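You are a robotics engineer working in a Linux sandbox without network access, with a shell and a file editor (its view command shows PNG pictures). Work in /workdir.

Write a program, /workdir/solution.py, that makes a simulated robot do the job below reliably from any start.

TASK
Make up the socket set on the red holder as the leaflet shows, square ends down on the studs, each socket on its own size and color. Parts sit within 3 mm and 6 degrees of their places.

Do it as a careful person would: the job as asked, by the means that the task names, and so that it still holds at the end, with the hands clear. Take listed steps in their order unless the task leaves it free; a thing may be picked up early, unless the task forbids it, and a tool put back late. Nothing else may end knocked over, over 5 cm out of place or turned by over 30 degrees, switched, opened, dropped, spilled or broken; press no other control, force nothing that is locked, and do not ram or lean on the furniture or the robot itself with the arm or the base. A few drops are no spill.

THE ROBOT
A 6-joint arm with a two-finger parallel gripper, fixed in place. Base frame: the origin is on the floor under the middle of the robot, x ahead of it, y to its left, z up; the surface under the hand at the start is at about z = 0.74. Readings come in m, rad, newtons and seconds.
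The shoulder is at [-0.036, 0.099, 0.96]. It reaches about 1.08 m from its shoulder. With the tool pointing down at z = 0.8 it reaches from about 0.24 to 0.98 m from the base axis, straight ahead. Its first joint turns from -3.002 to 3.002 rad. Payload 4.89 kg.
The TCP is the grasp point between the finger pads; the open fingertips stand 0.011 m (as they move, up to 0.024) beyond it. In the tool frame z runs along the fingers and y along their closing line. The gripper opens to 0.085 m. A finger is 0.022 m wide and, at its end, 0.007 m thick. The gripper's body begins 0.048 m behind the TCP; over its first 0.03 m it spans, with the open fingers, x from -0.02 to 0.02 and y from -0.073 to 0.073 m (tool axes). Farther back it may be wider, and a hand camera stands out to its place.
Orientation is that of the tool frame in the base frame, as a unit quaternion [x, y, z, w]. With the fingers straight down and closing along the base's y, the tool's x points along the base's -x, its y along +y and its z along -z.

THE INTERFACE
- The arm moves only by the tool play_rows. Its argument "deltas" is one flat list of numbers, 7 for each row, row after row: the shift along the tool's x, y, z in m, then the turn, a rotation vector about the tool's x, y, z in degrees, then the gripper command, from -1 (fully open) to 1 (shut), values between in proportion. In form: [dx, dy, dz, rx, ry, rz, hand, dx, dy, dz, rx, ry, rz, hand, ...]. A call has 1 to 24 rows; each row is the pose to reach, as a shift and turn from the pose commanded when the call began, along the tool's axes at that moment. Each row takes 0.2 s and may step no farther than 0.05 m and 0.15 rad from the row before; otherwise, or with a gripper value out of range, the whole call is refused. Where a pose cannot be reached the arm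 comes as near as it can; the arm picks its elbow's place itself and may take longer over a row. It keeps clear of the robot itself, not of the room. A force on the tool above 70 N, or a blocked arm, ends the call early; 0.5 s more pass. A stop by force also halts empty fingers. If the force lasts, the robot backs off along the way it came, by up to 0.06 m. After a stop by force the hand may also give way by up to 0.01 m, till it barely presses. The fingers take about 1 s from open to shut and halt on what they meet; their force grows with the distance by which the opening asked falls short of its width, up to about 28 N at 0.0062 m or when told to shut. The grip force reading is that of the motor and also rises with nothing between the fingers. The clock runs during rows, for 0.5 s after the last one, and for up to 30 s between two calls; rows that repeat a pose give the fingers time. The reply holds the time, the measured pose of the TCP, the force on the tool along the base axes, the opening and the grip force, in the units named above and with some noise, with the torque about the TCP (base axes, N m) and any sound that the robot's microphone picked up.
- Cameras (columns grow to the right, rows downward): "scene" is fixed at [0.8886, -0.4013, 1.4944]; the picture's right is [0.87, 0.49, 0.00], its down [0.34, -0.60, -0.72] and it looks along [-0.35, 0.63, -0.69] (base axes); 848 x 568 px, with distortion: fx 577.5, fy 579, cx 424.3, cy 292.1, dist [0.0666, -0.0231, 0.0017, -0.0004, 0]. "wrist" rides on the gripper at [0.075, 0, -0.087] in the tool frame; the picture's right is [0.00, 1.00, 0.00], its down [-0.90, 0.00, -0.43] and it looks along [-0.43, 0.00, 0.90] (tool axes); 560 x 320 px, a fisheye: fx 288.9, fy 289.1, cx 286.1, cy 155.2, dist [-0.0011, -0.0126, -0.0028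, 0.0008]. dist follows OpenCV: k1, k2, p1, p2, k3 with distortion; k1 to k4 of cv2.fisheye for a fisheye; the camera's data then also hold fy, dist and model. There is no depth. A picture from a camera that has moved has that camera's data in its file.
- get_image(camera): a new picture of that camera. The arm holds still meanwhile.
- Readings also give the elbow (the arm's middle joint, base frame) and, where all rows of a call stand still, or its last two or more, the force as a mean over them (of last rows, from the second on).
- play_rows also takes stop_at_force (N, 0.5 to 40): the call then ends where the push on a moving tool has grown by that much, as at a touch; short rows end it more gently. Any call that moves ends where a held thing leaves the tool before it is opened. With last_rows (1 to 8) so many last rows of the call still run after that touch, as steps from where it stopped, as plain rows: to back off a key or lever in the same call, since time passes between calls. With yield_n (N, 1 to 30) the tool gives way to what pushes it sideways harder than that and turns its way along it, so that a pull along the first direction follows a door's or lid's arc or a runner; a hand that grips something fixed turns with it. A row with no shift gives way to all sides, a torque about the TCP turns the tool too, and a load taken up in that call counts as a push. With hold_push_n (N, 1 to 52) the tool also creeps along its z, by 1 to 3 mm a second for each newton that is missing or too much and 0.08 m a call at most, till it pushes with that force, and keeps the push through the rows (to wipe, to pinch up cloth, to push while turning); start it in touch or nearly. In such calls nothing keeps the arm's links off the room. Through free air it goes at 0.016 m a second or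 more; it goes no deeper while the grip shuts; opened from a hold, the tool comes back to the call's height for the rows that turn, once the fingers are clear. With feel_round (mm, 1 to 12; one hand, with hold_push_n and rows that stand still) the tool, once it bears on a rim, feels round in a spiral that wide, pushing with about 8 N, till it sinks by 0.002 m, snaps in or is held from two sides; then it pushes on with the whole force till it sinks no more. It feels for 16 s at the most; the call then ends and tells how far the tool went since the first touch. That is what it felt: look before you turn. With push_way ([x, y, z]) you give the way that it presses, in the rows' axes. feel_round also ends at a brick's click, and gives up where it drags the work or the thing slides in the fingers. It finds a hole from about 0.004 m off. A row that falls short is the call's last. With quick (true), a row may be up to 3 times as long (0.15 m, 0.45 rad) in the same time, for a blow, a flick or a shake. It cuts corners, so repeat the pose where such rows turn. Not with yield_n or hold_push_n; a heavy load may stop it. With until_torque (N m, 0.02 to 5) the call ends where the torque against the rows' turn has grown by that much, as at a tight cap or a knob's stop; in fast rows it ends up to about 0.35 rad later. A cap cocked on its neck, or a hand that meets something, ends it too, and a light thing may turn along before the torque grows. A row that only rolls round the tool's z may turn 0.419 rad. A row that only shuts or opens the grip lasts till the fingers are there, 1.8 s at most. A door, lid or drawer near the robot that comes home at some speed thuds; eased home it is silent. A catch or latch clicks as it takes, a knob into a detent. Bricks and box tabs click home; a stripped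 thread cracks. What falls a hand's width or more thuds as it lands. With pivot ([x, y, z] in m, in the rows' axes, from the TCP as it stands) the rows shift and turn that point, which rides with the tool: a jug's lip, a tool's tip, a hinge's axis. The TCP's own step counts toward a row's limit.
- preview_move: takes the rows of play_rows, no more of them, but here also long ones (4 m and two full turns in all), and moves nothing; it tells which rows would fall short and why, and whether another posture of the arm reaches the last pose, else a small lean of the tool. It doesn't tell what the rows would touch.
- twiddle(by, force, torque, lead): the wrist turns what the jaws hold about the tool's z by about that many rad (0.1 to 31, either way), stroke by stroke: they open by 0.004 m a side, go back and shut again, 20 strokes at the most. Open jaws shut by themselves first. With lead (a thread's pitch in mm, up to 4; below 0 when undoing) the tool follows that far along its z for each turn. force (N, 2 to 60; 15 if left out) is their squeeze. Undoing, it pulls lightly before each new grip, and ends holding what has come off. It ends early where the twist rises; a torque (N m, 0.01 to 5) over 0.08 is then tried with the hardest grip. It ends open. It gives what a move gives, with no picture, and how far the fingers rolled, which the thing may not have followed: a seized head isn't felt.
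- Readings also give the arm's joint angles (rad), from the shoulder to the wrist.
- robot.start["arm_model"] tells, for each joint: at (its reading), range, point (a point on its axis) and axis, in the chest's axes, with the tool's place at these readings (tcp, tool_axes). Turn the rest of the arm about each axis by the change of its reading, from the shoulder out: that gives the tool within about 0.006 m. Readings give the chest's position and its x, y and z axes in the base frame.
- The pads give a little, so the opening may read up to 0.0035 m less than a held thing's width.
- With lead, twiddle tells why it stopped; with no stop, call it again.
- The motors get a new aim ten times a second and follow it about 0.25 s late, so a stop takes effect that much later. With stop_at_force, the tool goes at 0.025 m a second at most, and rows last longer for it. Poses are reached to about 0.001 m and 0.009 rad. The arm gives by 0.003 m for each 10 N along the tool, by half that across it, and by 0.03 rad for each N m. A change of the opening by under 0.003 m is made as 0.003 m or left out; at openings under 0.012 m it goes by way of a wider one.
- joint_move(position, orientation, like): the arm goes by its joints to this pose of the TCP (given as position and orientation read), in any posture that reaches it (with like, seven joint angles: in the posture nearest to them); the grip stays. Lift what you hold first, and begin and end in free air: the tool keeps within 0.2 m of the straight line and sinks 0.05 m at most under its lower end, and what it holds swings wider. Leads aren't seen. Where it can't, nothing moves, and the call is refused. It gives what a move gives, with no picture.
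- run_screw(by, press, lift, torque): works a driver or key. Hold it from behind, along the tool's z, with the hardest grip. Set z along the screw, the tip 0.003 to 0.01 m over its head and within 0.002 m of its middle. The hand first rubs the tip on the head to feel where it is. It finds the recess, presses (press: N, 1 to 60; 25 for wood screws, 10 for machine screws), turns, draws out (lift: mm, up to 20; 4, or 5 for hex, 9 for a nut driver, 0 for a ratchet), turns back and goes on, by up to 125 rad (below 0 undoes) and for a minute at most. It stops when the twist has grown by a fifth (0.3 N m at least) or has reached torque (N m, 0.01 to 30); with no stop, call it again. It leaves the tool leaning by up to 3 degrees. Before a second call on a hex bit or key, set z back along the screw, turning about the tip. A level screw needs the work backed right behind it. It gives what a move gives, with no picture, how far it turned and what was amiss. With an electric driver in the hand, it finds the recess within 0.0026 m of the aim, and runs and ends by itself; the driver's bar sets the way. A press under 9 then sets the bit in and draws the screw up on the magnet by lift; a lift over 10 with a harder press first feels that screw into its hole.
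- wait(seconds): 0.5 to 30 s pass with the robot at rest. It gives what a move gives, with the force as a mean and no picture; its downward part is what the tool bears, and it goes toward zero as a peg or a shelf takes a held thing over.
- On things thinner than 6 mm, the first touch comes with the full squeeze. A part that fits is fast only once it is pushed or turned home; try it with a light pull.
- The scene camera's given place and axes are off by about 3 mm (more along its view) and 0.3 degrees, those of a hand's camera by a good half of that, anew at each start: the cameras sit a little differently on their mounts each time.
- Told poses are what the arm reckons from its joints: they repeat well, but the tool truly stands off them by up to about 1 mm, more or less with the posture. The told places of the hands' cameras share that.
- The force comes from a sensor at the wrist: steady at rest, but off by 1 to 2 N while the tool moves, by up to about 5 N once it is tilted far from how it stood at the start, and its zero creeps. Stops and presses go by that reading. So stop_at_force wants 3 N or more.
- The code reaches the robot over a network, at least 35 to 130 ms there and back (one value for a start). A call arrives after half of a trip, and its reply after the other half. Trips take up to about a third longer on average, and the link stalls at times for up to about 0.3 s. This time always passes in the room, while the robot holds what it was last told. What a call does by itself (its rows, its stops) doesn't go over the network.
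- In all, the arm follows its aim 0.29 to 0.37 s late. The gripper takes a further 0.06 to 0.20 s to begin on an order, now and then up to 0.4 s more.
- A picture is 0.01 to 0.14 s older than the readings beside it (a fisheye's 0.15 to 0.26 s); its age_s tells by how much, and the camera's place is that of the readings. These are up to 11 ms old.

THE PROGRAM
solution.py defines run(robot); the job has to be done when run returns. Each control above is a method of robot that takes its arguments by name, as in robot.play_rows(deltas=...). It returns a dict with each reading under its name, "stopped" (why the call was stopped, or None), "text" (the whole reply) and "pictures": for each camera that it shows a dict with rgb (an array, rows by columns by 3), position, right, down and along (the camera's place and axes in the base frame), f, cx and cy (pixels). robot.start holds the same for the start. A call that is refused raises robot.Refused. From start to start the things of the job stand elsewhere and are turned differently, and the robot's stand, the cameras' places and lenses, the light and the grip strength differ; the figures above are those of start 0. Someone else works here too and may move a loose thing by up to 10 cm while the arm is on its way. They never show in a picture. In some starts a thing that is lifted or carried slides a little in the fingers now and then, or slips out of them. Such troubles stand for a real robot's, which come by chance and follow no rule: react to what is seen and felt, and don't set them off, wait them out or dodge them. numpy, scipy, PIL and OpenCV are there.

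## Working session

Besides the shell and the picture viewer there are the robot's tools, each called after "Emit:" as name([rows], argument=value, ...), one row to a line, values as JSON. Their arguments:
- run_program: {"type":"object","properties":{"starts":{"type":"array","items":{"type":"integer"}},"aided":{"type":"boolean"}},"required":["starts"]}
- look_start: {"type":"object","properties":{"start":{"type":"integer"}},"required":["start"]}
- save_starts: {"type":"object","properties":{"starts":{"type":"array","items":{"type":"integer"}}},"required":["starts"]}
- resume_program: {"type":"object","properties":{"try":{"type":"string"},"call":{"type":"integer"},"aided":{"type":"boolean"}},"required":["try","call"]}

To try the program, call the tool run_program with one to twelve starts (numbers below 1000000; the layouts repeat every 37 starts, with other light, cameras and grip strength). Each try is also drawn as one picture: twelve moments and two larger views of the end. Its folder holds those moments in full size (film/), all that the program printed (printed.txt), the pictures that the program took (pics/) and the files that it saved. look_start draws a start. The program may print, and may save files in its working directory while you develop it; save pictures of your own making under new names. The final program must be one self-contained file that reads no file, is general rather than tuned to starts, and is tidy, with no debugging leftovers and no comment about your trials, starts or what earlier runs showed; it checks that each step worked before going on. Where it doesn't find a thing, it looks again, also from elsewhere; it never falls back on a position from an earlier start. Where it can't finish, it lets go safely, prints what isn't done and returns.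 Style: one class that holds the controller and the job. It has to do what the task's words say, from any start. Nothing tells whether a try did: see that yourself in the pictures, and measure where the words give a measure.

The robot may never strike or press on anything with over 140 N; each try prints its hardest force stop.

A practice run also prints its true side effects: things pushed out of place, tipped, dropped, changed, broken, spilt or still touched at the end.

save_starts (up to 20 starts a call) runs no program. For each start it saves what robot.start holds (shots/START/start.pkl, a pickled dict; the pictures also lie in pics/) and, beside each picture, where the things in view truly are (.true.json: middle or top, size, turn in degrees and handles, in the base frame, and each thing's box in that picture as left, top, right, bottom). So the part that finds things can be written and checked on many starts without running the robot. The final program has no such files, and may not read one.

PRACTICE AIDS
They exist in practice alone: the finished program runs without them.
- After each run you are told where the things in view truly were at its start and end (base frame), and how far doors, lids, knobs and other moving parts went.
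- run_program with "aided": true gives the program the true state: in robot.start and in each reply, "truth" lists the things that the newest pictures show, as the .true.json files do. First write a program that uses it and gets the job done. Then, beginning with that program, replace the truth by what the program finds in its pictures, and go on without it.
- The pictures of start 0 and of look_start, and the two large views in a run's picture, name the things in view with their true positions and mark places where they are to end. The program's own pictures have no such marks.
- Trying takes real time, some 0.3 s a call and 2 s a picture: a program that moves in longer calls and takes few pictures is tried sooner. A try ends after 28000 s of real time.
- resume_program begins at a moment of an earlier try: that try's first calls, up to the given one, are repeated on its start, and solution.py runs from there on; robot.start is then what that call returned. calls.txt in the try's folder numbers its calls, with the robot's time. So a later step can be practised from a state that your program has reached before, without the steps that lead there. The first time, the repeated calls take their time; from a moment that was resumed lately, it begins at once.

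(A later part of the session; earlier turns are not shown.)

```bash
cd /workdir && cat src/00_head.py src/10_body.py src/15_cues.py
```

```text
"""Makes up the socket set on the red holder, in the order that the leaflet gives.

Lengths are in metres and angles in radians. A tool pose is (x, y, z, yaw, tilt, roll): yaw is
the way the hand camera looks, tilt leans the fingers that way and roll slopes their closing line.
A part's pose is its foot (the middle of its square end) and its turn (its axes as matrix columns,
z away from the square end, x along a flat of the square and along the ratchet's handle).
"""
from types import SimpleNamespace as Record

import cv2
import numpy as np
from scipy.optimize import least_squares
from scipy.spatial.transform import Rotation

MM = 0.001
DEG = np.pi / 180
UP = np.array([0.0, 0.0, 1.0])
RISE = np.array([0.0, 0.0, 1.0, 0.0, 0.0, 0.0])

# The robot.
FULL_OPENING = 0.0852
CAMERA_AT = np.array([0.075, 0.0, -0.087])
CAMERA_LEAN = 25.4 * DEG
TABLE = 0.74
CARRY_HEIGHT = TABLE + 0.046
PICK_GAP, RELEASE_GAP = 5 * MM, 2.5 * MM
LEAST_ROOM, AMPLE_ROOM = 2 * MM, 13 * MM
STEEPEST = 62 * DEG
GIVE = 0.15 * MM  # sideways, for each newton

# Likenesses of a part: below GONE it is not there, UNSEEN tells nothing, above PRESENT it seems to be
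# there and above SURE there is no need to look elsewhere.
GONE, UNSEEN, PRESENT, SURE = 0.38, 0.45, 0.6, 0.72

# The contrast of the edges of the extension, which mirrors the table.
FAINT = 0.05

# The holder, in its own axes: x towards the large sizes, y towards the deep row, z from the table.
PLATE = np.array([185, 100, 10.5]) * MM
STUD_X = np.array([-152.0, -114.1, -74.8, -33.8, 9.4, 55.55, 105.55, 157.95]) * MM
DISC_RADII = np.array([13.7, 14.2, 15.2, 16.0, 17.2, 19.1, 21.2, 13.7]) * MM
DEEP_ROW, SHORT_ROW = 64 * MM, -8 * MM
SEAT, STUD_TOP = 12 * MM, 25.5 * MM
BOSS = np.array([-110, -72, 22.5]) * MM
CRADLE = np.array([88, -72, 39]) * MM
NUMERALS = np.array([(x, row + y * MM, PLATE[2]) for row in (DEEP_ROW, SHORT_ROW) for x, y in zip(
    np.array([-151.41, -113.75, -75.14, -33.39, 8.78, 55.6, 104.93]) * MM,
    (-29.15, -29.03, -28.58, -29.02, -29.3, -29.15, -28.64))])

# The sockets, from the smallest to the largest.
COLOURS = ("red", "orange", "yellow", "green", "blue", "purple", "white")
HUES = (2, 20, 47, 130, 228, 271, None)
RADII = np.array([11.2, 11.8, 12.6, 13.6, 14.8, 16.6, 18.6]) * MM
BORES = np.array([13, 15, 17, 19, 21, 24, 27]) * MM
BAND = np.array([10.5, 2.0]) * MM
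SQUARE = 12.7 * MM

# The ratchet in its own axes: the handle's sections (from, to, radius) and height, half the head's
# outline with its lower and upper face, the lever (x, z, radius), the point of balance, and the
# height of its foot while it lies on its rest.
HANDLE = np.array([(42, 120, 6.1), (134, 226, 9.2)]) * MM
HANDLE_HEIGHT = 24.6 * MM
HEAD = np.array([(-20.3, 0), (-18.8, 7.8), (-14.4, 14.4), (-7.8, 18.8), (0, 20.3), (5.6, 19.5), (14.6, 16.6),
                 (23.5, 13.7), (32.5, 10.8), (41.5, 7.9)]) * MM
HEAD_FACES = np.array([15.5, 31.75]) * MM
LEVER = np.array([22.5, 35.3, 5.6]) * MM
BALANCE, ACROSS_FLATS = 82 * MM, 14.1 * MM
ON_REST = 5.4 * MM

# The ratchet's rest: how far along the handle its middle is, its blocks (their place along it and
# their half sizes) and the hue of its wood.
REST_AT = 134 * MM
REST = np.array([(0, 82, 18, 5), (-73, 8, 18, 12), (74, 8, 18, 11)]) * MM
WOOD = 33

# The leaflet: its lean, and its dark red pictures as (left, right, bottom, top) on the board.
LEAFLET_LEAN = 30 * DEG
LEAFLET_SIZE = (0.43, 0.30)
LEAFLET_PANELS = np.array([(62, 200, 27, 103), (-75, 30, 38, 85), (-192, -118, 170, 197)]) * MM


def unit(vectors):
    return vectors / (np.linalg.norm(vectors, axis=-1, keepdims=True) + 1e-12)


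def wrap(angle, period=2 * np.pi):
    return (angle + period / 2) % period - period / 2


def heading(angle):
    """Level unit vectors for angles about the upright."""
    return np.stack([np.cos(angle), np.sin(angle), np.zeros(np.shape(angle))], -1)


def bearing_of(vectors):
    return np.arctan2(vectors[..., 1], vectors[..., 0])


def spun(angle):
    """The matrices of turns about the upright."""
    return np.stack([heading(angle), heading(angle + np.pi / 2), UP + 0 * heading(angle)], -1)


def turned(rotation_vectors):
    return Rotation.from_rotvec(rotation_vectors).as_matrix()


def least_turn(start, goal):
    """The matrix of the smallest turn that takes one direction to another."""
    normal = np.cross(start, goal)
    return turned(unit(normal) * np.arctan2(np.linalg.norm(normal), start @ goal))


def to_world(frame, points):
    """Points given in a frame (x, y, z, yaw), in base axes."""
    return np.asarray(points) @ spun(frame[3]).T + frame[:3]


def tool_axes(angles):
    """The tool's axes as matrix columns, for one (yaw, tilt, roll) or many."""
    yaw, tilt, roll = np.moveaxis(np.asarray(angles, float), -1, 0)
    ahead, left = heading(yaw), heading(yaw + np.pi / 2)
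    side = left * np.cos(roll)[..., None] + UP * np.sin(roll)[..., None]
    up, cos, sin = np.cross(ahead, side), np.cos(tilt)[..., None], np.sin(tilt)[..., None]
    return np.stack([-ahead * cos - up * sin, side, ahead * sin - up * cos], -1)


def tool_angles(axes):
    return np.array([bearing_of(axes[:, 1]) - np.pi / 2, np.arctan2(-axes[2, 0], -axes[2, 2]),
                     np.arcsin(np.clip(axes[2, 1], -1, 1))])


def way_out(poses):
    """The change of pose that draws open fingers up and off what is between them, for each metre."""
    poses = np.asarray(poses)
    up = np.cross(heading(poses[..., 3]), tool_axes(poses[..., 3:])[..., 1])
    return np.concatenate([up, 0 * up], -1)


def lattice(xs, ys, z=0.0):
    """Points on a level grid, rows along y and columns along x."""
    x, y = np.meshgrid(xs, ys)
    return np.stack([x, y, np.full(x.shape, z)], -1)


def span(half, step):
    """Evenly spaced values from -half to half, zero among them."""
    count = int(round(half / step))
    return np.arange(-count, count + 1) * step


def project(view, points):
    """The pixels at which a view shows points."""
    local = (np.asarray(points) - view.position) @ view.axes.T
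    x, y, z, k = local[..., 0], local[..., 1], local[..., 2], view.dist
    if view.fisheye:
        off = np.hypot(x, y) + 1e-12
        angle = np.minimum(np.arctan2(off, z), 1.4)
        a2 = angle * angle
        scale = angle * (1 + a2 * (k[0] + a2 * (k[1] + a2 * (k[2] + a2 * k[3])))) / off
        u, v = x * scale, y * scale
    else:
        x, y = x / np.maximum(z, 1e-3), y / np.maximum(z, 1e-3)
        r2 = np.minimum(x * x + y * y, 1.5)
        scale = 1 + r2 * (k[0] + r2 * (k[1] + r2 * k[4]))
        u = x * scale + 2 * k[2] * np.clip(x * y, -1, 1) + k[3] * (r2 + 2 * np.minimum(x * x, 1))
        v = y * scale + 2 * k[3] * np.clip(x * y, -1, 1) + k[2] * (r2 + 2 * np.minimum(y * y, 1))
    return np.stack([view.focal[0] * u + view.centre[0], view.focal[1] * v + view.centre[1]], -1)


def sample(image, pixels):
    """An image's values at pixels, zero beyond its border."""
    flat = np.asarray(pixels, np.float32).reshape(-1, 2)
    padded = np.zeros((-(-len(flat) // 1024) * 1024, 2), np.float32)
    padded[:len(flat)] = flat
    values = cv2.remap(image, padded.reshape(-1, 1024, 2), None, cv2.INTER_LINEAR)
    return values.reshape((-1,) + image.shape[2:])[:len(flat)].reshape(pixels.shape[:-1] + image.shape[2:])


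def hull_of(pixels):
    return cv2.convexHull(np.round(pixels).astype(np.int32))


def correlation(a, b, weight):
    """The weighted correlation of a and b along their last axis."""
    total = weight.sum(-1, keepdims=True) + 1e-9
    a = a - (a * weight).sum(-1, keepdims=True) / total
    b = b - (b * weight).sum(-1, keepdims=True) / total
    return (a * b * weight).sum(-1) / np.sqrt((a * a * weight).sum(-1) * (b * b * weight).sum(-1) + 1e-9)


def brightest(colours):
    return np.maximum(np.maximum(colours[..., 0], colours[..., 1]), colours[..., 2])


def fingertip(opening):
    """How far the fingertips stand beyond the TCP."""
    return np.sqrt(0.0575 ** 2 - (opening / 2 - 0.0057) ** 2) - 0.033


def finger_links(opening):
    """The links of both fingers, each as (half its width, its outline in the tool's y and z)."""
    y, z = opening / 2 / MM, fingertip(opening) / MM
    links = [(11, [(y, z - 37.5), (y, z), (y + 7.5, z), (y + 7.5, z - 37.5)]),
             (11, [(y + 7.5, z - 10), (y + 14, z - 14), (y + 14, z - 37.5)]),
             (13.5, [(y + 14, z - 32), (y + 31.5, z - 46), (y + 31.5, z - 57), (y + 1, z - 46)]),
             (13.5, [(y + 31.5, z - 52), (68, -68), (66, -92), (y + 17, z - 52)]),
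             (20, [(y + 12, z - 39), (y + 1, z - 41), (7, -78), (21, -82)])]
    return [(half * MM, np.array(outline) * MM * (side, 1)) for half, outline in links for side in (-1, 1)]


def hand_balls(opening):
    """Points on the fingers and balls round the rest of the hand, as (x, y, z, radius) in tool axes."""
    balls = [(0, 0, -0.108, 0.041), (0, 0, -0.15, 0.046), (0.085, 0, -0.1, 0.026), (0.055, 0, -0.125, 0.02),
             (-0.047, 0, -0.09, 0.024), (-0.047, 0, -0.117, 0.024)]
    for half, outline in finger_links(opening):
        for start, end in zip(outline[:-1], outline[1:]):
            steps = np.linspace(0, 1, 2 + int(np.linalg.norm(end - start) / 0.009))
            balls += [(x, *(start + (end - start) * s), 0) for s in steps for x in np.linspace(-half, half, 4)]
    return np.array(balls)


def new_part(name, kind, size, profile, hold, seat):
    """A part: its round sections (bottom, top, radius), where it is held and where it belongs.

    hold is (the height of the grip's middle, how far the fingertips pass it, the width there).
    """
    profile = np.array(profile) * MM
    height = profile[-1, 1]
    part = Record(name=name, kind=kind, size=size, black=kind in ("deep", "adapter"), profile=profile,
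                  radius=profile[:, 2].max(), height=height, length=height, middle=UP * height / 2,
                  grip_height=hold[0] * MM, grip_depth=hold[1] * MM, width=hold[2] * MM, seat=np.array(seat),
                  foot=None, turn=np.eye(3), seated=False, last_place=None, searches=0, misses=0, set_down=False,
                  score=1.0, ruled_out=[], whole=True)
    if kind == "ratchet":
        part.length = HANDLE[-1, 1] - HEAD[0, 0]
        part.middle = np.array([HANDLE[-1, 1] - part.length / 2, 0, HANDLE_HEIGHT])
    return part


def make_parts():
    """The set's parts, step by step of the leaflet."""
    def sockets(kind, height, hold, row):
        return [new_part(f"{COLOURS[size]} {kind} socket", kind, size, [(0, height, radius)],
                         (*hold, 2 * radius), (STUD_X[size], row, SEAT)) for size, radius in enumerate(RADII / MM)]

    return [sockets("deep", 78, (58, 18), DEEP_ROW), sockets("short", 38, (27, 11), SHORT_ROW)[::-1],
            [new_part("adapter", "adapter", None, [(0, 25, 11.5), (25, 38, 6)], (16, 8, 23),
                      (STUD_X[7], SHORT_ROW, SEAT)),
             new_part("extension", "extension", None, [(0, 22, 11.7), (22, 31, 9.3), (31, 62, 7.25), (62, 75, 7.5)], (50, 13, 14),
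                      (STUD_X[7], DEEP_ROW, SEAT))],
            [new_part("ratchet", "ratchet", None, [(0, 15.5, 7), (15.5, 34, 20.3)], (HANDLE_HEIGHT / MM, 14, 16),
                      (*BOSS[:2], PLATE[2]))]]


def imagined(part, foot, turn, **changes):
    """A copy of a part in another pose."""
    return Record(**{**vars(part), "foot": foot, "turn": turn, **changes})


def middle_of(part):
    return part.foot + part.turn @ part.middle


def is_near(part, other):
    return np.linalg.norm(middle_of(part) - middle_of(other)) < 0.02


def is_upright(part):
    return part.turn[2, 2] > np.cos(4 * DEG)


def is_lying(part):
    return part.kind == "ratchet" or abs(part.turn[2, 2]) < 0.97


def spine_of(part):
    """The way a part's length runs."""
    return part.turn[:, 0 if part.kind == "ratchet" else 2]


def roll_of(ratchet):
    return np.arctan2(*ratchet.turn[2, 1:])


def poses_along(part, middles, ways, roll=0.0):
    """The feet and turns of a part whose length runs some ways through some middles."""
    left = heading(bearing_of(ways) + np.pi / 2)
    left = left * np.cos(roll) + np.cross(ways, left) * np.sin(roll)
    up = np.cross(ways, left)
    turns = np.stack([ways, left, up] if part.kind == "ratchet" else [-up, left, ways], -1)
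    return middles - turns @ part.middle, turns


def rods(part):
    """A part's solid as cylinders (middle, axis, half length, radius) in base axes."""
    along, axis = part.turn[:, 0], part.turn[:, 2]
    solid = [(part.foot + axis * (low + high) / 2, axis, (high - low) / 2, radius)
             for low, high, radius in part.profile]
    if part.kind == "ratchet":
        solid += [(part.foot + axis * HANDLE_HEIGHT + along * (near + far) / 2, along, (far - near) / 2, radius)
                  for near, far, radius in ((0.015, HANDLE[0, 0], 0.012), (HANDLE[0, 0], HANDLE[1, 0], 0.008), HANDLE[1])]
    return solid


def skin_of(part):
    """Points all over a part's surface."""
    return np.vstack([rod_corners((middle, axis, reach, radius)) for middle, axis, half, radius in rods(part)
                      for reach in np.arange(half, 0, -0.008)])


def heights_of(part):
    """The heights of a part's lowest and highest point."""
    heights = skin_of(part)[:, 2]
    return heights.min(), heights.max()


def settled(part, floor):
    """A copy of a lying part whose two halves both rest on a level floor."""
    middle = middle_of(part)
    for _ in range(4):
        corners = skin_of(part)
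        along = (corners - middle) @ spine_of(part)
        back, front = (np.where(half, corners[:, 2], np.inf).argmin() for half in (along < 0, along >= 0))
        pitch = np.arctan2(corners[front, 2] - corners[back, 2], max(along[front] - along[back], 0.02))
        turn = turned(unit(np.cross(UP, spine_of(part))) * pitch) @ part.turn
        part = imagined(part, middle - turn @ part.middle, turn)
    return imagined(part, part.foot + UP * (floor - heights_of(part)[0]), part.turn)


def rod_corners(rod):
    """Points round both ends of a cylinder."""
    middle, axis, half, radius = rod
    across, angles = unit(np.cross(axis, (0.3, 0.5, 0.1))), np.arange(12)[:, None] * np.pi / 6
    circle = radius * (across * np.cos(angles) + np.cross(axis, across) * np.sin(angles))
    return middle + np.vstack([circle + axis * half, circle - axis * half])


def rod_distance(points, rod):
    middle, axis, half, radius = rod
    offset = points - middle
    along = offset @ axis
    across = np.sqrt(np.maximum((offset * offset).sum(-1) - along * along, 0)) - radius
    along = np.abs(along) - half
    return np.hypot(np.maximum(along, 0), np.maximum(across, 0)) + np.minimum(np.maximum(along, across), 0)


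def box_corners(box):
    middle, axes, half = box
    return middle + (np.indices((2, 2, 2)).reshape(3, -1).T * 2 - 1) * half @ axes.T


def box_distance(points, box):
    middle, axes, half = box
    beyond = np.abs((points - middle) @ axes) - half
    return np.linalg.norm(np.maximum(beyond, 0), axis=-1) + np.minimum(beyond.max(-1), 0)
< truncated lines 357-411 >
...w.position
    distance = np.sqrt(np.einsum("...i,...i", offset, offset))
    return pixels, np.float32(sample(view.depth, pixels) > distance), view.focal[0] / distance


def edge_cue(view, lines, within, slack, soft=0.08, dark=False):
    """How sharply a view changes across lines of points that go round other points: (strength, weight).

    soft is the contrast that counts half. With dark, only a change from dark inside to light outside
    counts; otherwise any does, as far as it does not go on outside like a shadow's.
    """
    pixels, seen, scale = sighted(view, lines)
    run, middle = np.diff(pixels, axis=1), (pixels[:, 1:] + pixels[:, :-1]) / 2
    length = np.hypot(run[..., 0], run[..., 1]) + 1e-6
    step = run[..., ::-1] * (-1, 1) * (np.maximum(slack * scale[:, 1:], 1.1) / length)[..., None]
    step *= np.sign((step * (middle - project(view, within))).sum(-1, keepdims=True))
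    inner, outer = sample(view.tones, middle - step), sample(view.tones, middle + step)
    weight = np.minimum(length, 8) * seen[:, 1:] * seen[:, :-1]
    if dark:
        change = brightest(outer) - brightest(inner)
    else:
        onward = np.maximum((sample(view.tones, middle + 3 * step) - outer) * np.sign(outer - inner), 0)
        change = brightest(np.abs(outer - inner) - onward)
    contrast = np.maximum(change, 0) / (brightest(np.maximum(inner, outer)) + 0.15)
    return np.array([(contrast / (contrast + soft) * (1 + soft) * weight).sum(1), weight.sum(1)])


def area_cue(view, points, measure, size):
    """How well a view's tones at groups of points suit a measure: (strength, weight)."""
    pixels, seen, scale = sighted(view, points)
    weight = seen * scale * size
    return np.array([(measure(sample(view.tones, pixels)) * weight).mean(1), weight.mean(1)])


def cylinder_sight(view, bases, axes):
    """How a camera sees cylinders about many axes.

    wall gives points by height, radius and angle from the side facing the camera; rim gives the
    angle of the outline for a radius; cap gives the outline of an end that faces up or down the axis.
    """
    bases, axes = bases[:, None], axes[:, None]
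    level = ((view.position - bases) * axes).sum(-1)
    toward = view.position - bases - level[..., None] * axes
    off_axis = np.linalg.norm(toward, axis=-1) + 1e-9
    toward = toward / off_axis[..., None]
    sideways = np.cross(axes, toward)

    def wall(height, radius=0.0, angle=0.0):
        height, angle = np.broadcast_arrays(height + 0 * level, angle + 0 * level)
        return bases + axes * height[..., None] + radius * (
            toward * np.cos(angle)[..., None] + sideways * np.sin(angle)[..., None])

    def rim(radius):
        return np.arccos(np.minimum(radius / off_axis, 0.99))

    def cap(height, radius, way):
        arc = np.linspace(-1, 1, 8)
        return wall(height, radius, np.where((level - height) * way > 0, np.pi + arc * (np.pi - rim(radius)),
                                             arc * rim(radius)))

    return Record(wall=wall, rim=rim, cap=cap, steepness=lambda height: np.arctan2(level - height, off_axis))


def side_cues(view, sight, sections, slack, *look):
    """The cues of the two long sides of a row of cylinders, as far as a wider one is not right behind them."""
    cues = {"left": 0, "right": 0}
    for low, high, radius in sections:
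        backed = np.sqrt(sections[:, 2].max() ** 2 - radius ** 2) * np.abs(np.tan(sight.steepness(low)[:, 0]))
        heights = np.linspace(low + 0.002, high - 0.001, 3 + int((high - low) / 0.014))
        for name, side in (("left", 1), ("right", -1)):
            cues[name] += edge_cue(view, sight.wall(heights, radius, side * sight.rim(radius)),
                                   sight.wall((low + high) / 2), slack, *look) * np.maximum(1 - backed / (high - low), 0)
    return cues


def square_cue(part, feet, turns, view, slack):
    """The cue of those edges of the square on top of a part that face the camera."""
    (low, high, _), normals = part.profile[-1], heading(np.arange(4) * np.pi / 2)
    corners = (normals + np.roll(normals, 1, 0)) * SQUARE / 2
    edges = np.linspace(np.vstack([corners, corners]) + UP * high,
                        np.vstack([np.roll(corners, -1, 0) + UP * high, corners + UP * low]), 3, axis=1)
    camera = np.einsum("ni,nij->nj", view.position - feet, turns)
    facing = camera @ normals.T > SQUARE / 2
    shown = np.hstack([facing | (camera[:, 2:] > high), facing | np.roll(facing, 1, 1)])
    lines = (feet[:, None] + edges.reshape(-1, 3) @ turns.transpose(0, 2, 1)).reshape(-1, 3, 3)
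    middles = np.repeat(feet + turns[..., 2] * (high - 0.002), 8, 0)[:, None]
    return (edge_cue(view, lines, middles, slack, FAINT).reshape(2, -1, 8) * shown).sum(-1)


def round_cues(part, feet, turns, view, slack):
    """What a view shows of a socket, the adapter or the extension at many poses."""
    sight, lying = cylinder_sight(view, feet, turns[..., 2]), 1 - np.abs(turns[:, 2, 2:])
    extension = part.kind == "extension"
    look = (0.6 - 0.35 * lying, True) if part.black else (FAINT if extension else 0.08, False)

    def end_cue(height, radius, way):
        return edge_cue(view, sight.cap(height - way * 0.0005, radius - 0.0003, way),
                        sight.wall(height - way * 0.01), slack, *look)

    cues = side_cues(view, sight, part.profile[::1 + extension], slack, *look)
    cues["ends"] = end_cue(0, part.profile[0, 2], -1) + end_cue(*part.profile[0, 1:], 1) * (not extension)
    if extension:
        cues["square"] = square_cue(part, feet, turns, view, slack)
    if part.kind == "adapter":
        cues["square"] = area_cue(view, sight.wall(part.height - np.array([0.003, 0.005, 0.008])),
                                  lambda tones: darkness(tones / 2), 1 / 80)
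    low, high, radius = part.profile[np.diff(part.profile[:, :2]).argmax()]
    rim, slant = sight.rim(radius), np.cos(sight.steepness(part.height / 2))
    heights = low + np.repeat([0.15, 0.4, 0.65], 3) * (min(high, part.height - 0.005) - low)
    cues["body"] = area_cue(view, sight.wall(heights, radius, np.tile([-0.5, 0, 0.5], 3) * rim),
                            (lambda tones: darkness(tones / (1 + 0.7 * lying[..., None]))) if part.black else metal_match,
                            (slant + 0.2 * part.black) / 40)
    if part.size is not None:
        arc, bore = np.linspace(-1, 1, 8) * rim, BORES[part.size] / 2
        facing = np.clip(np.sin(sight.steepness(part.height)) - 0.3, 0, 1)
        cues["band"] = area_cue(view, sight.wall(part.height - BAND.mean(), radius, 0.7 * arc),
                                lambda tones: colour_match(tones, part.size), slant ** 2 / 15)
        cues["band edge"] = edge_cue(view, sight.wall(part.height - BAND[0], radius, 0.85 * arc),
                                     sight.wall(0), slack) * slant[:, 0]
        cues["bore"] = area_cue(view, sight.wall(part.height, 0.6 * bore, np.arange(6) * np.pi / 3),
                                darkness, facing / 13)
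        if not part.black:
            cues["bore edge"] = edge_cue(view, sight.wall(part.height, 1.1 * bore, np.linspace(0, 2 * np.pi, 13)),
                                         sight.wall(part.height), slack, 0.6, True) * facing[:, 0] * 2
    return cues


def ratchet_cues(part, feet, turns, view, slack):
    """What a view shows of the ratchet, or of its handle alone, at many poses."""
    sight = cylinder_sight(view, feet + turns[..., 2] * HANDLE_HEIGHT, turns[..., 0])
    cues = side_cues(view, sight, HANDLE, slack)
    cues["end"] = edge_cue(view, sight.cap(*HANDLE[-1, 1:], 1), sight.wall(HANDLE[-1, 1] - 0.02), slack)
    cues["body"] = area_cue(view, sight.wall(np.linspace(-0.01, 0.22, 16), 0.007, np.tile([-0.4, 0.4], 8)),
                            plain_metal, 1 / 20)
    if not part.whole:
        return cues
    camera = np.einsum("ni,nij->nj", view.position - feet, turns)

    def placed(xy, z):
        local = np.concatenate([xy + 0 * z[..., None], z[..., None] + 0 * xy[:, :1]], -1)
        return feet[:, None] + local @ turns.transpose(0, 2, 1)

    above = camera[:, 2:] > HEAD_FACES.mean()
    near, far = np.where(above, *HEAD_FACES[::-1]), np.where(above, *HEAD_FACES)
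    for name, outline in (("head left", HEAD), ("head right", HEAD * (1, -1))):
        cues[name] = 0
        for arc in (outline[:3], outline[2:6], outline[5:]):
            outward = unit(np.cross(np.r_[arc[-1] - arc[0], 0], UP))[:2]
            outward *= np.sign(outward @ arc[1])
            facing = (camera[:, :2] - arc[1]) @ outward > 0
            for face, weight in ((near, 1), (far, facing)):
                cues[name] += edge_cue(view, placed(arc, face), placed(np.zeros((1, 2)), face), slack) * weight
    circle = heading(np.linspace(0.5, 2 * np.pi - 0.5, 11))[:, :2] * LEVER[2] + (LEVER[0], 0)
    face = np.full((len(feet), 1), LEVER[1])
    drive, upper = cylinder_sight(view, feet, turns[..., 2]), unit(camera)[:, 2]
    lever = edge_cue(view, placed(circle, face), placed(np.array([(LEVER[0], 0)]), face), slack, 0.6, True)
    square = area_cue(view, drive.wall(np.repeat([0.003, 0.007], 3), 0.004, np.tile([-1.5, 0, 1.5], 2)),
                      lambda tones: darkness(tones / 1.8), 1 / 30)
    square += edge_cue(view, drive.cap(0, 0.007, -1), drive.wall(0.01), slack, 0.25, True)
    cues["black"] = lever * np.clip(2 * upper - 0.6, 0, 1) + square * np.clip(1.5 - 3.3 * upper, 0, 1)
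    return cues


def likeness(part, feet, turns, views, slack=0.0015):
    """How well a part at each of many poses explains views, from 0 to 1; slack is the leeway for its edges."""
    feet = np.reshape(feet, (-1, 3))
    turns, totals = np.broadcast_to(turns, (len(feet), 3, 3)), {"left": np.zeros((2, len(feet)))}
    for view in views:
        offset = feet + turns @ part.middle - view.position
        distance = np.linalg.norm(offset, axis=1)
        shown = np.flatnonzero((offset @ view.axes[2] > 0.45 * distance) & (distance < 0.6))
        for first in range(0, len(shown), 1000):
            some = shown[first:first + 1000]
            cues = (ratchet_cues if part.kind == "ratchet" else round_cues)(part, feet[some], turns[some], view, slack)
            for name, cue in cues.items():
                totals.setdefault(name, np.zeros((2, len(feet))))[:, some] += cue
    terms = np.array([(strength + 6 * UNSEEN) / (weight + 6) for strength, weight in totals.values()])
    likeness.terms = dict(zip(totals, terms))
    telling = ("body", "black") if part.kind == "ratchet" else ("band",)
    return np.exp(np.average(np.log(0.04 + terms), 0, [2.5 if name in telling else 1 for name in totals])) - 0.04


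def polish(part, views, shifts, turns=(), reach=0.005, sinking=None):
    """A copy of a part in the best pose near its own, shifted along and turned about given directions.

    sinking tells how deep groups of points lie in other things, which counts against a pose.
    """
    shifts, turns = np.reshape(shifts, (-1, 3)), np.reshape(turns, (-1, 3))
    count = len(shifts) + len(turns)
    trials = np.random.default_rng(0).normal(size=(12 * count ** 2 + 8, count))
    trials = np.vstack([np.zeros(count), trials, -trials])
    arms = np.where(np.abs(turns @ spine_of(part)) > 0.9, 0.02 if part.kind == "ratchet" else 0.007,
                    part.length / 2.5)[:, None]
    middle, turn, spread = middle_of(part), part.turn, reach * 0.7
    skin = ((skin_of(part) - middle) @ turn)[::5]
    while spread > 0.00025:
        moves, twists = trials[:, :len(shifts)] @ shifts * spread, trials[:, len(shifts):] @ (turns / arms) * spread
        tried = turned(twists) @ turn
        scores = likeness(part, middle + moves - tried @ part.middle, tried, views, max(spread * 0.8, 0.0009))
        if sinking:
            scores -= np.maximum(sinking((middle + moves)[:, None] + skin @ tried.transpose(0, 2, 1)) - 0.002, 0) / 0.02
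        best = np.argsort(-scores)[:max(len(trials) // 12, 3)]
        middle, turn = middle + moves[best].mean(0), turned(twists[best].mean(0)) @ turn
        spread *= 0.6 if count < 3 else 0.75
    found = imagined(part, middle - turn @ part.middle, turn)
    found.score = likeness(part, found.foot, turn, views)[0]
    return found


def hunch(part, middles, ways, views):
    """A quick and rough likeness of a part whose length runs some ways through some middles."""
    total, weights = np.zeros((2, len(middles)))
    for view in views:
        light = cv2.GaussianBlur(np.log(view.tones.mean(-1) + 0.1), (0, 0), 1)
        busy = np.hypot(cv2.Sobel(light, cv2.CV_32F, 1, 0), cv2.Sobel(light, cv2.CV_32F, 0, 1))
        layer = darkness(view.tones) if part.black else np.minimum(2 * busy, 1) * (0.2 + 0.8 * metal_match(view.tones))
        layer = cv2.GaussianBlur(np.float32(layer), (0, 0), 3)
        layers = [(layer, along) for along in np.linspace(-0.35, 0.35, 3 + int(part.length / 0.08)) * part.length]
        if part.size is not None and HUES[part.size] is not None:
            band = cv2.GaussianBlur(np.float32(colour_match(view.tones, part.size)), (0, 0), 1)
            layers.append((cv2.dilate(band, np.ones((25, 25))), part.length / 2 - BAND.mean()))
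        shown = np.flatnonzero(np.linalg.norm(middles - view.position, axis=1) < 0.55)
        for layer, along in layers if len(shown) else ():
            pixels, seen, scale = sighted(view, middles[shown] + ways[shown] * along)
            weight = seen * (scale / 1450) ** 2
            total[shown] += weight * np.log(0.05 + sample(layer, pixels))
            weights[shown] += weight
    return (total - 1) / (weights + 0.4)


def read_yaw(part, views):
    """The yaw of an upright socket's square: a deep one's by its two labels, a short one's by its hexagon."""
    angles, yaws = np.arange(360) * DEG, np.arange(180) * DEG
    fit = 0
    for view in views:
        if part.kind == "deep":
            points = part.foot + heading(angles)[:, None] * part.radius + UP * (
                part.height - np.linspace(0.013, 0.0205, 6))[:, None]
            pixels, seen, _ = sighted(view, points)
            ink = sample(view.tones, pixels).min(-1).max(-1)
            facing = heading(angles) @ unit((view.position - part.foot) * (1, 1, 0))
            weight = seen.min(-1) * np.clip((facing - 0.3) / 0.3, 0, 1)
            ink = np.minimum(ink / (np.percentile(ink[facing > 0.4], 70) + 0.02), 1)
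            pattern = np.clip(0.5 + (0.0135 - np.abs(wrap(angles - yaws[:, None], np.pi)) * part.radius) / 0.002, 0, 1)
            fit = fit - ((ink - 0.15 - 0.7 * pattern) ** 2 * weight).sum(-1)
        else:
            radii = np.linspace(0.99, 1.12, 4) * BORES[part.size] / 2
            pixels, seen, _ = sighted(view, part.foot + UP * part.height + heading(angles)[:, None] * radii[:, None])
            ink = np.log(brightest(sample(view.tones, pixels)) + 0.15).mean(-1)
            fit = fit - correlation(ink, np.cos(6 * (angles - yaws[:, None])), seen.min(-1))
    return yaws[fit.argmax()]
```

```bash
cd /workdir && cat src/20_motion.py src/30_views.py
```

```text
class SocketSet:
    """The controller and the job."""

    def __init__(self, robot):
        self.robot = robot
        self.reply = robot.start
        self.shoulder = np.add(robot.start["chest position"], robot.start["arm_model"]["point"][0])
        self.opening = FULL_OPENING
        self.mount = np.zeros(6)
        self.steps = make_parts()
        self.parts = sum(self.steps, [])
        self.holder = self.leaflet = self.rest = self.table = self.held = None
        self.take_measured_pose()

    # ---- The arm ----

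    def measured(self):
        """The tool's position and axes as last read."""
        return np.array(self.reply["position"]), Rotation.from_quat(self.reply["orientation"]).as_matrix()

    def measured_pose(self):
        position, axes = self.measured()
        return np.r_[position, tool_angles(axes)]

    def take_measured_pose(self):
        self.commanded = self.measured()
        self.pose = self.unwound(self.measured_pose())

    def unwound(self, poses):
        """The same poses with their yaws in the turn that the last joint can reach."""
        poses = np.array(poses, float)
        bearing = self.posture(poses).bearing
        poses[..., 3] = bearing + wrap(poses[..., 3] - bearing)
        return poses

    def posture(self, poses, spare=1.0):
        """Whether the arm reaches poses with some room to spare, and the balls round its wrist and forearm there."""
        axes = tool_axes(poses[..., 3:])
        wrist = poses[..., :3] - 0.242 * axes[..., 2]
        offset = wrist - self.shoulder
        level = np.hypot(offset[..., 0], offset[..., 1])
        bearing = bearing_of(offset) - np.arcsin(0.134 / np.maximum(level, 0.134))
        side = heading(bearing + np.pi / 2)
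        link = np.cross(side, axes[..., 2])
        bent, link = np.linalg.norm(link, axis=-1), unit(link)
        roll = np.arctan2((np.cross(link, axes[..., 0]) * axes[..., 2]).sum(-1), (link * axes[..., 0]).sum(-1))
        middle = wrist + 0.1 * link
        first = middle - 0.127 * side
        out = first - self.shoulder - 0.007 * side
        stretch = np.linalg.norm(out, axis=-1)
        cos = np.clip((stretch ** 2 + 0.392 ** 2 - 0.425 ** 2) / (2 * 0.392 * stretch), -1, 1)[..., None]
        forearm = np.cross(unit(out), side) * np.sqrt(1 - cos ** 2) - unit(out) * cos
        centres = [wrist + axes[..., 2] * 0.045, wrist, wrist - axes[..., 2] * 0.03, wrist + link * 0.05, middle,
                   middle + link * 0.03, middle - side * 0.06, first - side * 0.03]
        centres = np.stack(centres + [first + forearm * length for length in (0, 0.06, 0.12, 0.18)], -2)
        elbow = ((out + forearm * 0.392) * heading(bearing)).sum(-1)
        reached = ((stretch < 0.814 - 0.009 * spare) & (np.minimum(stretch, level) > 0.23 + 0.02 * spare)
                   & (elbow > 0.03 * spare - 0.1) & (bent > 0.4 + 0.1 * spare) & (np.abs(roll) < 3.0 - 0.13 * spare))
        return Record(reached=reached, bearing=bearing,
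                      balls=np.concatenate([centres, np.full(centres.shape[:-1] + (1,), 0.05)], -1))

    def play(self, poses, pressing=False, **options):
        """Plays poses as rows. Afterwards the commanded pose is brought back in line with the readings."""
        position, axes = self.commanded
        deltas = []
        for pose in poses:
            turn = Rotation.from_matrix(axes.T @ tool_axes(pose[3:])).as_rotvec(degrees=True)
            deltas += [*(pose[:3] - position) @ axes, *turn, 1 - 2 * self.opening / FULL_OPENING]
        self.reply = self.robot.play_rows(deltas=[float(value) for value in deltas], **options)
        self.pose = np.array(poses[-1])
        self.commanded = self.pose[:3], tool_axes(self.pose[3:])
        position, axes = self.measured()
        shift = np.linalg.norm(position - self.commanded[0])
        turn = Rotation.from_matrix(axes.T @ self.commanded[1]).magnitude()
        if self.reply["stopped"] or not pressing and (shift > 0.9 * MM or turn > 0.6 * DEG):
            self.take_measured_pose()
        if self.held and self.reply["gripper_width"] < self.held.width - 0.005:
            part, place, self.held = self.held.part, middle_of(self.carried()), None
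            self.lose(part, place)
            raise Trouble(f"the {part.name} slipped out of the fingers")
        return self.reply["stopped"]

    def glide(self, *goals, speed=0.22):
        """Moves through free air along straight lines, easing into and out of each."""
        calls, start = [[]], self.pose
        for goal in goals:
            change = goal - start
            length = max(np.linalg.norm(change[:3]) / (0.2 * speed), np.abs(change[3:]).sum() / 0.13)
            if length > 0.002:
                count = int(length) + 3
                pace = np.minimum(np.minimum(np.arange(1, count + 1), np.arange(count, 0, -1)), 3) / 3
                pace = pace if pace.sum() >= length else np.ones(count)
                rows = [start + change * share for share in np.cumsum(pace) / pace.sum()]
                if len(calls[-1]) + len(rows) > 22 and calls[-1]:
                    calls.append([])
                calls[-1] += rows
            start = goal
        calls[-1] += [goals[-1]] * 2
        for rows in calls:
            for first in range(0, len(rows), 24):
                if self.play(rows[first:first + 24]):
                    raise Trouble(f"a move was stopped: {self.reply['stopped']}")
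        if np.linalg.norm(self.measured()[0] - goals[-1][:3]) > 0.01:
            raise Trouble("the arm fell short of a pose")

    def creep(self, goal, force=None):
        """Moves slowly where the hand or its load may touch something. Tells whether it got through."""
        change = goal - self.pose
        count = int(min(max(np.linalg.norm(change[:3]) / 0.004, np.abs(change[3:]).sum() / (2 * DEG)), 20)) + 1
        rows = [self.pose + change * share for share in np.arange(1, count + 1) / count] + [goal] * 3
        return not self.play(rows, pressing=True, **({"stop_at_force": force} if force else {}))

    def set_fingers(self, opening):
        self.opening = opening
        self.play([self.pose] * 2, pressing=True)

    # ---- Keeping clear ----

    def placed(self, without=None):
        """The parts whose place is known, perhaps without one of them."""
        return [part for part in self.parts if part.foot is not None and not (without and without.name == part.name)]

    def leaflet_boxes(self):
        """The leaflet's board and its prop, each as (middle, axes, half sizes)."""
        axes, (width, slant) = leaflet_axes(self.leaflet), LEAFLET_SIZE
        return [(self.leaflet[:3] + axes @ (0, slant / 2, -0.015), axes, (width / 2 + 0.006, slant / 2 + 0.008, 0.02)),
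                (to_world(self.leaflet, (0, 0.13, 0.04)), spun(self.leaflet[3]), (0.17, 0.07, 0.04))]

    def solids(self, without=None):
        """What stands on the table, as cylinders and boxes."""
        cylinders = [rod for part in self.placed(without) for rod in rods(part)]
        boxes = rest_boxes(self.rest) + ([] if self.leaflet is None else self.leaflet_boxes())
        if self.holder is not None:
            axes = spun(self.holder[3])
            boxes.append((to_world(self.holder, (0, 0, 0)), axes, PLATE))
            boxes.append((to_world(self.holder, (*CRADLE[:2], 0)), axes, (0.008, 0.016, CRADLE[2])))
            cylinders.append((to_world(self.holder, (*BOSS[:2], 0)), UP, BOSS[2], 0.015))
            cylinders += [(to_world(self.holder, (x, y, 0)), UP, STUD_TOP, 0.008)
                          for x in STUD_X for y in (DEEP_ROW, SHORT_ROW)]
        return cylinders, boxes

    def gaps(self, points, without=None, within=0.06):
        """The distance from points to the nearest solid on the table, counted up to a limit."""
        flat = points.reshape(-1, 3)
        gap = np.full(len(flat), float(within))
        cylinders, boxes = self.solids(without)
        for solid, distance, top, size in (
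                [(rod, rod_distance, abs(rod[1][2]) * rod[2] + np.hypot(*rod[1][:2]) * rod[3], np.hypot(*rod[2:]))
                 for rod in cylinders]
                + [(box, box_distance, np.abs(box[1][2]) @ box[2], np.linalg.norm(box[2])) for box in boxes]):
            near = np.flatnonzero((flat[:, 2] < solid[0][2] + top + within)
                                  & (np.abs(flat[:, 0] - solid[0][0]) < size + within)
                                  & (np.abs(flat[:, 1] - solid[0][1]) < size + within))
            gap[near] = np.minimum(gap[near], distance(flat[near], solid))
        return gap.reshape(points.shape[:-1])

    def clearance(self, poses, opening=None, without=None, load=None, spare=1.0):
        """The room that hand, wrist and load have at each pose; -1 where the arm does not reach."""
        poses = np.asarray(poses, float)
        arm = self.posture(poses, spare)
        room = np.full(poses.shape[:-1], -1.0)
        near = poses[arm.reached]
        hand = hand_balls(self.opening if opening is None else opening)
        hand = hand if load is None else np.vstack([hand, load])
        points = near[:, None, :3] + hand[:, :3] @ tool_axes(near[:, 3:]).transpose(0, 2, 1)
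        wrist = arm.balls[arm.reached]
        room[arm.reached] = np.minimum.reduce([
            (self.gaps(points[:, :6], without, 0.09) - hand[:6, 3]).min(-1, initial=1) - 0.004,
            (self.gaps(points[:, 6:], without, 0.04) - hand[6:, 3]).min(-1, initial=1),
            (self.gaps(wrist[..., :3], without, 0.1) - wrist[..., 3]).min(-1, initial=1) - 0.008,
            (points[..., 2] - hand[:, 3]).min(-1, initial=1) - TABLE + 0.002,
            (wrist[..., 2] - wrist[..., 3]).min(-1, initial=1) - TABLE - 0.008])
        return room

    def on_table(self, points, margin=0.0):
        """Whether points lie over the stretch of table on which things were seen to stand."""
        return np.array([cv2.pointPolygonTest(self.table, (float(point[0]), float(point[1])), True) > margin
                         for point in points])

    def line_clearance(self, start, goal, **more):
        change = goal - start
        count = int(max(np.linalg.norm(change[:3]) / 0.015, np.abs(change[3:]).max() / (8 * DEG))) + 2
        return self.clearance(start + change * np.linspace(0, 1, count)[:, None], spare=0, **more)

    def carried(self):
        """The held part where it is now."""
        position, axes = self.measured()
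        return imagined(self.held.part, position + axes @ self.held.foot, axes @ self.held.turn)

    def load_balls(self):
        """Balls round the held part, in tool axes."""
        return np.array([(*middle + axis * along, radius)
                         for middle, axis, half, radius in rods(imagined(self.held.part, self.held.foot, self.held.turn))
                         for along in np.linspace(-1, 1, 2 + int(half / 0.004)) * max(half - radius / 4, 0)])

    def inward(self, pose):
        """The change of pose that draws the tool towards the shoulder, for each metre."""
        return unit(np.r_[self.shoulder[:2] - pose[:2], 0, 0, 0, 0])

    def within_reach(self, pose):
        """A pose shifted towards the shoulder or away from it just so far that the arm reaches it."""
        poses = pose + np.outer(sorted(span(0.2, 0.004), key=abs), self.inward(pose))
        return poses[self.posture(poses, spare=0.2).reached.argmax()]

    def ways(self, start, goal):
        """Ways from one pose to another as lists of poses, the low and short ones first."""
        ways = []
        for rise in (0, 0.015, 0.03, 0.045, 0.06, 0.08, 0.1, 0.15, 0.2, 0.26):
            first, last = (np.r_[pose[:2], max(start[2], goal[2]) + rise, pose[3:]] for pose in (start, goal))
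            ways.append((rise, [first, last]))
            for pull in (0.05, 0.1, 0.17, 0.25, -0.05, -0.1, -0.17):
                inner = [pose + pull * self.inward(pose) for pose in (first, last)]
                ways += [(rise + abs(pull) + 0.03, [first, *inner, last]), (rise + abs(pull) + 0.04, inner)]
        ramp = np.r_[(start + goal)[:2] / 2, max(start[2], goal[2]), (start + goal)[3:] / 2]
        return [[], [ramp]] + [way for _, way in sorted(ways, key=lambda option: option[0])]

    def safest_corners(self, start, goal):
        """The corners of the way on which a fall of the held part would do least harm.

        It keeps over even ground, clear of tall things, off the leaflet and back from the table's edge.
        """
        step, bench = 0.004, self.bench()

        def cells(points):
            return (points[..., :2] - bench[:2]) @ spun(bench[3])[:2, :2] / step + (175, 100)

        def disc(radius):
            return cv2.getStructuringElement(cv2.MORPH_ELLIPSE, (2 * round(radius / step) + 1,) * 2)

        def harm_along(first, last):
            points = np.linspace(*np.broadcast_arrays(cells(first), cells(last)), 50, axis=-2)
            return sample(harm, points).mean(-1) * np.linalg.norm(last - first, axis=-1)

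        (cylinders, boxes), tops, radius = self.solids(), np.zeros((201, 351), np.float32), self.held.part.radius
        for corners in sorted([*map(rod_corners, cylinders), *map(box_corners, boxes)], key=lambda box: box[:, 2].max()):
            cv2.fillConvexPoly(tops, hull_of(cells(corners)), corners[:, 2].max() - TABLE)
        uneven = cv2.morphologyEx(tops, cv2.MORPH_GRADIENT, disc(radius)) > 0.005
        rise = np.maximum(cv2.dilate(tops, disc(radius + AMPLE_ROOM + step)) + AMPLE_ROOM + TABLE - CARRY_HEIGHT, 0)
        back = (np.arange(len(tops))[:, None] - cells(self.table)[..., 1].min()) * step
        cramped = np.clip((0.13 - step * cv2.distanceTransform(np.uint8(tops < 0.15), cv2.DIST_L2, 5)) / 0.05, 0, 1)
        harm = np.float32((1 + 1.5 * uneven + rise / 0.012 + 3 * cramped) * (1 + 4 * np.exp(-back / 0.08)))
        firsts = np.vstack([start[:3], to_world(bench, lattice(span(0.45, 0.02), span(0.22, 0.02)).reshape(-1, 3))])[:, :2]
        seconds = to_world(np.r_[goal[:3], bench[3]], lattice(span(0.072, 0.012), span(0.072, 0.012)).reshape(-1, 3))[:, :2]
        total = (harm_along(start[:2], firsts)[:, None] + harm_along(firsts[:, None], seconds)
                 + harm_along(seconds, goal[:2]))
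        first, second = np.unravel_index(total.argmin(), total.shape)
        places = np.array([start[:2], firsts[first], seconds[second], goal[:2]])
        lengths = np.r_[0, np.cumsum(np.linalg.norm(np.diff(places, axis=0), axis=1))]
        return np.hstack([places, start[2:] + np.outer(lengths / lengths[-1], goal[2:] - start[2:])])

    def clear_above(self, pose, **more):
        """The lowest pose at or straight above a given one that has ample room, or else the most."""
        poses = pose + RISE * np.arange(0, 0.17, 0.01)[:, None]
        return poses[np.minimum(self.clearance(poses, spare=0.2, **more), AMPLE_ROOM).argmax()]

    def route(self, goal):
        """The poses of the lowest clear way to a pose, or None. It leaves and enters tight places from above."""
        more = {"load": self.load_balls()} if self.held else {}
        goal = self.unwound(goal)
        start, end = self.clear_above(self.within_reach(self.pose), **more), self.clear_above(goal, **more)
        need = np.clip(self.clearance([start, end], spare=0, **more).min(), 0.003, AMPLE_ROOM) - 0.001

        def is_clear(way):
            return all(self.line_clearance(*leg, **more).min() >= need for leg in zip(way[:-1], way[1:]))

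        ways = self.ways(start, end)
        if self.held and self.held.part.kind != "ratchet" and np.linalg.norm((end - start)[:2]) > 0.05:
            corners, low = self.safest_corners(start, end), []
            for leg in zip(corners[:-1], corners[1:]):
                levels = [[np.r_[pose[:2], goal[2] + rise, pose[3:]] for pose in leg] for rise in np.arange(12) * 0.01]
                low += next(filter(is_clear, levels), levels[-1])
            ways.insert(0, low)
        return next(([start, *way, end, goal] for way in ways if is_clear([start, *way, end])), None)

    def travel(self, goal, route=None):
        route = route or self.route(goal)
        if route is None:
            raise Trouble("there is no clear way for the arm")
        self.glide(*route, speed=0.14 if self.held else 0.22)

    # ---- Pictures ----

    def look(self, camera="wrist"):
        return self.view_of(self.robot.get_image(camera=camera)["pictures"][camera], camera == "wrist")

    def view_of(self, picture, on_hand):
        """A picture with its camera and a mask of what neither the robot nor the lens's rim hides."""
        rgb = np.asarray(picture["rgb"], np.float32)
        view = Record(rgb=rgb, grey=rgb.mean(-1), fisheye=picture.get("model") == "fisheye", on_hand=on_hand,
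                      focal=(picture["f"], picture.get("fy", picture["f"])), centre=(picture["cx"], picture["cy"]),
                      dist=picture.get("dist", np.zeros(5)), told=(np.array(picture["position"], float), np.array(
                          [picture["right"], picture["down"], picture["along"]], float)))
        self.place_camera(view, self.mount if on_hand else np.zeros(6))
        position, axes = self.measured()
        free = np.zeros(view.grey.shape, np.uint8)
        free[2:-2, 2:-2] = 1
        if on_hand:
            rows, columns = np.indices(free.shape)
            free[np.hypot(columns - view.centre[0], rows - view.centre[1]) > 1.04 * view.focal[0]] = 0
            for half, outline in finger_links(self.reply["gripper_width"]):
                corners = position + np.array([(x, *yz) for x in (-half, half) for yz in outline]) @ axes.T
                hull = hull_of(project(view, corners))
                cv2.fillConvexPoly(free, hull, 0)
                cv2.polylines(free, [hull], True, 0, 7)
        else:
            wrist, elbow = self.posture(self.measured_pose()).balls[:, :3], np.array(self.reply["elbow"])
            shares = np.linspace(0, 1, 12)[:, None]
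            for point in np.vstack([wrist, position - axes[:, 2] * (0.02 + 0.2 * shares),
                                    elbow + (wrist[8] - elbow) * shares]):
                radius = 0.08 * view.focal[0] / max((point - view.position) @ view.axes[2], 0.1)
                cv2.circle(free, tuple(int(value) for value in project(view, point)), int(radius), 0, -1)
        view.free = free.astype(np.float32)
        return view

    @staticmethod
    def place_camera(view, mount):
        """Sets a view's camera off its told place by a shift and a turn in its own axes."""
        position, axes = view.told
        view.position = position + mount[:3] @ axes
        view.axes = turned(mount[3:]).T @ axes

    @staticmethod
    def viewpoints(target, yaw, tilt, distance):
        """Tool poses from which the hand camera looks straight at a point."""
        angles = np.column_stack([yaw.ravel(), tilt.ravel(), np.zeros(yaw.size)])
        sight = tool_axes(angles + (0, CAMERA_LEAN, 0))[..., 2]
        return np.hstack([target - sight * distance.reshape(-1, 1) - tool_axes(angles) @ CAMERA_AT, angles])

    def look_at(self, target, yaw, distance, tilt=12 * DEG, part=None, unlike=(), floor=0.1):
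        """Takes a picture of a point from a clear place as near as may be to the one asked for."""
        turn, lean, farther = np.meshgrid(span(180, 10)[1:] * DEG, np.array([-12, 0, 12, 24]) * DEG,
                                          (0, 0.02, 0.045, 0.08, 0.13))
        poses = self.viewpoints(target, yaw + turn, tilt + lean, distance + farther)
        cost = (np.abs(turn) / (40 * DEG) + np.abs(lean) / (15 * DEG) + farther / 0.03).ravel()
        cost += np.abs(self.unwound(poses)[:, 3] - self.pose[3]) / (600 * DEG)
        for other in unlike:
            cost += np.maximum(80 * DEG - np.abs(wrap(poses[:, 3] - other)), 0) / (8 * DEG)
        cameras = poses[:, :3] + tool_axes(poses[:, 3:]) @ CAMERA_AT
        sight = target + (cameras - target)[:, None] * np.linspace(0.12, 1, 25)[:, None]
        cost += 6 * np.clip(1 - self.gaps(sight, part, 0.02).min(-1) / 0.015, 0, 2)
        usable = np.flatnonzero(self.posture(poses).reached & (poses[:, 2] > TABLE + floor))
        clear = (pose for pose in poses[usable[np.argsort(cost[usable])][:120]] if self.clearance([pose])[0] > 0.015)
        for pose, _ in zip(clear, range(8)):
            if route := self.route(pose):
                self.travel(pose, route)
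                return self.look()
        raise Trouble("there is no place to look from")
```

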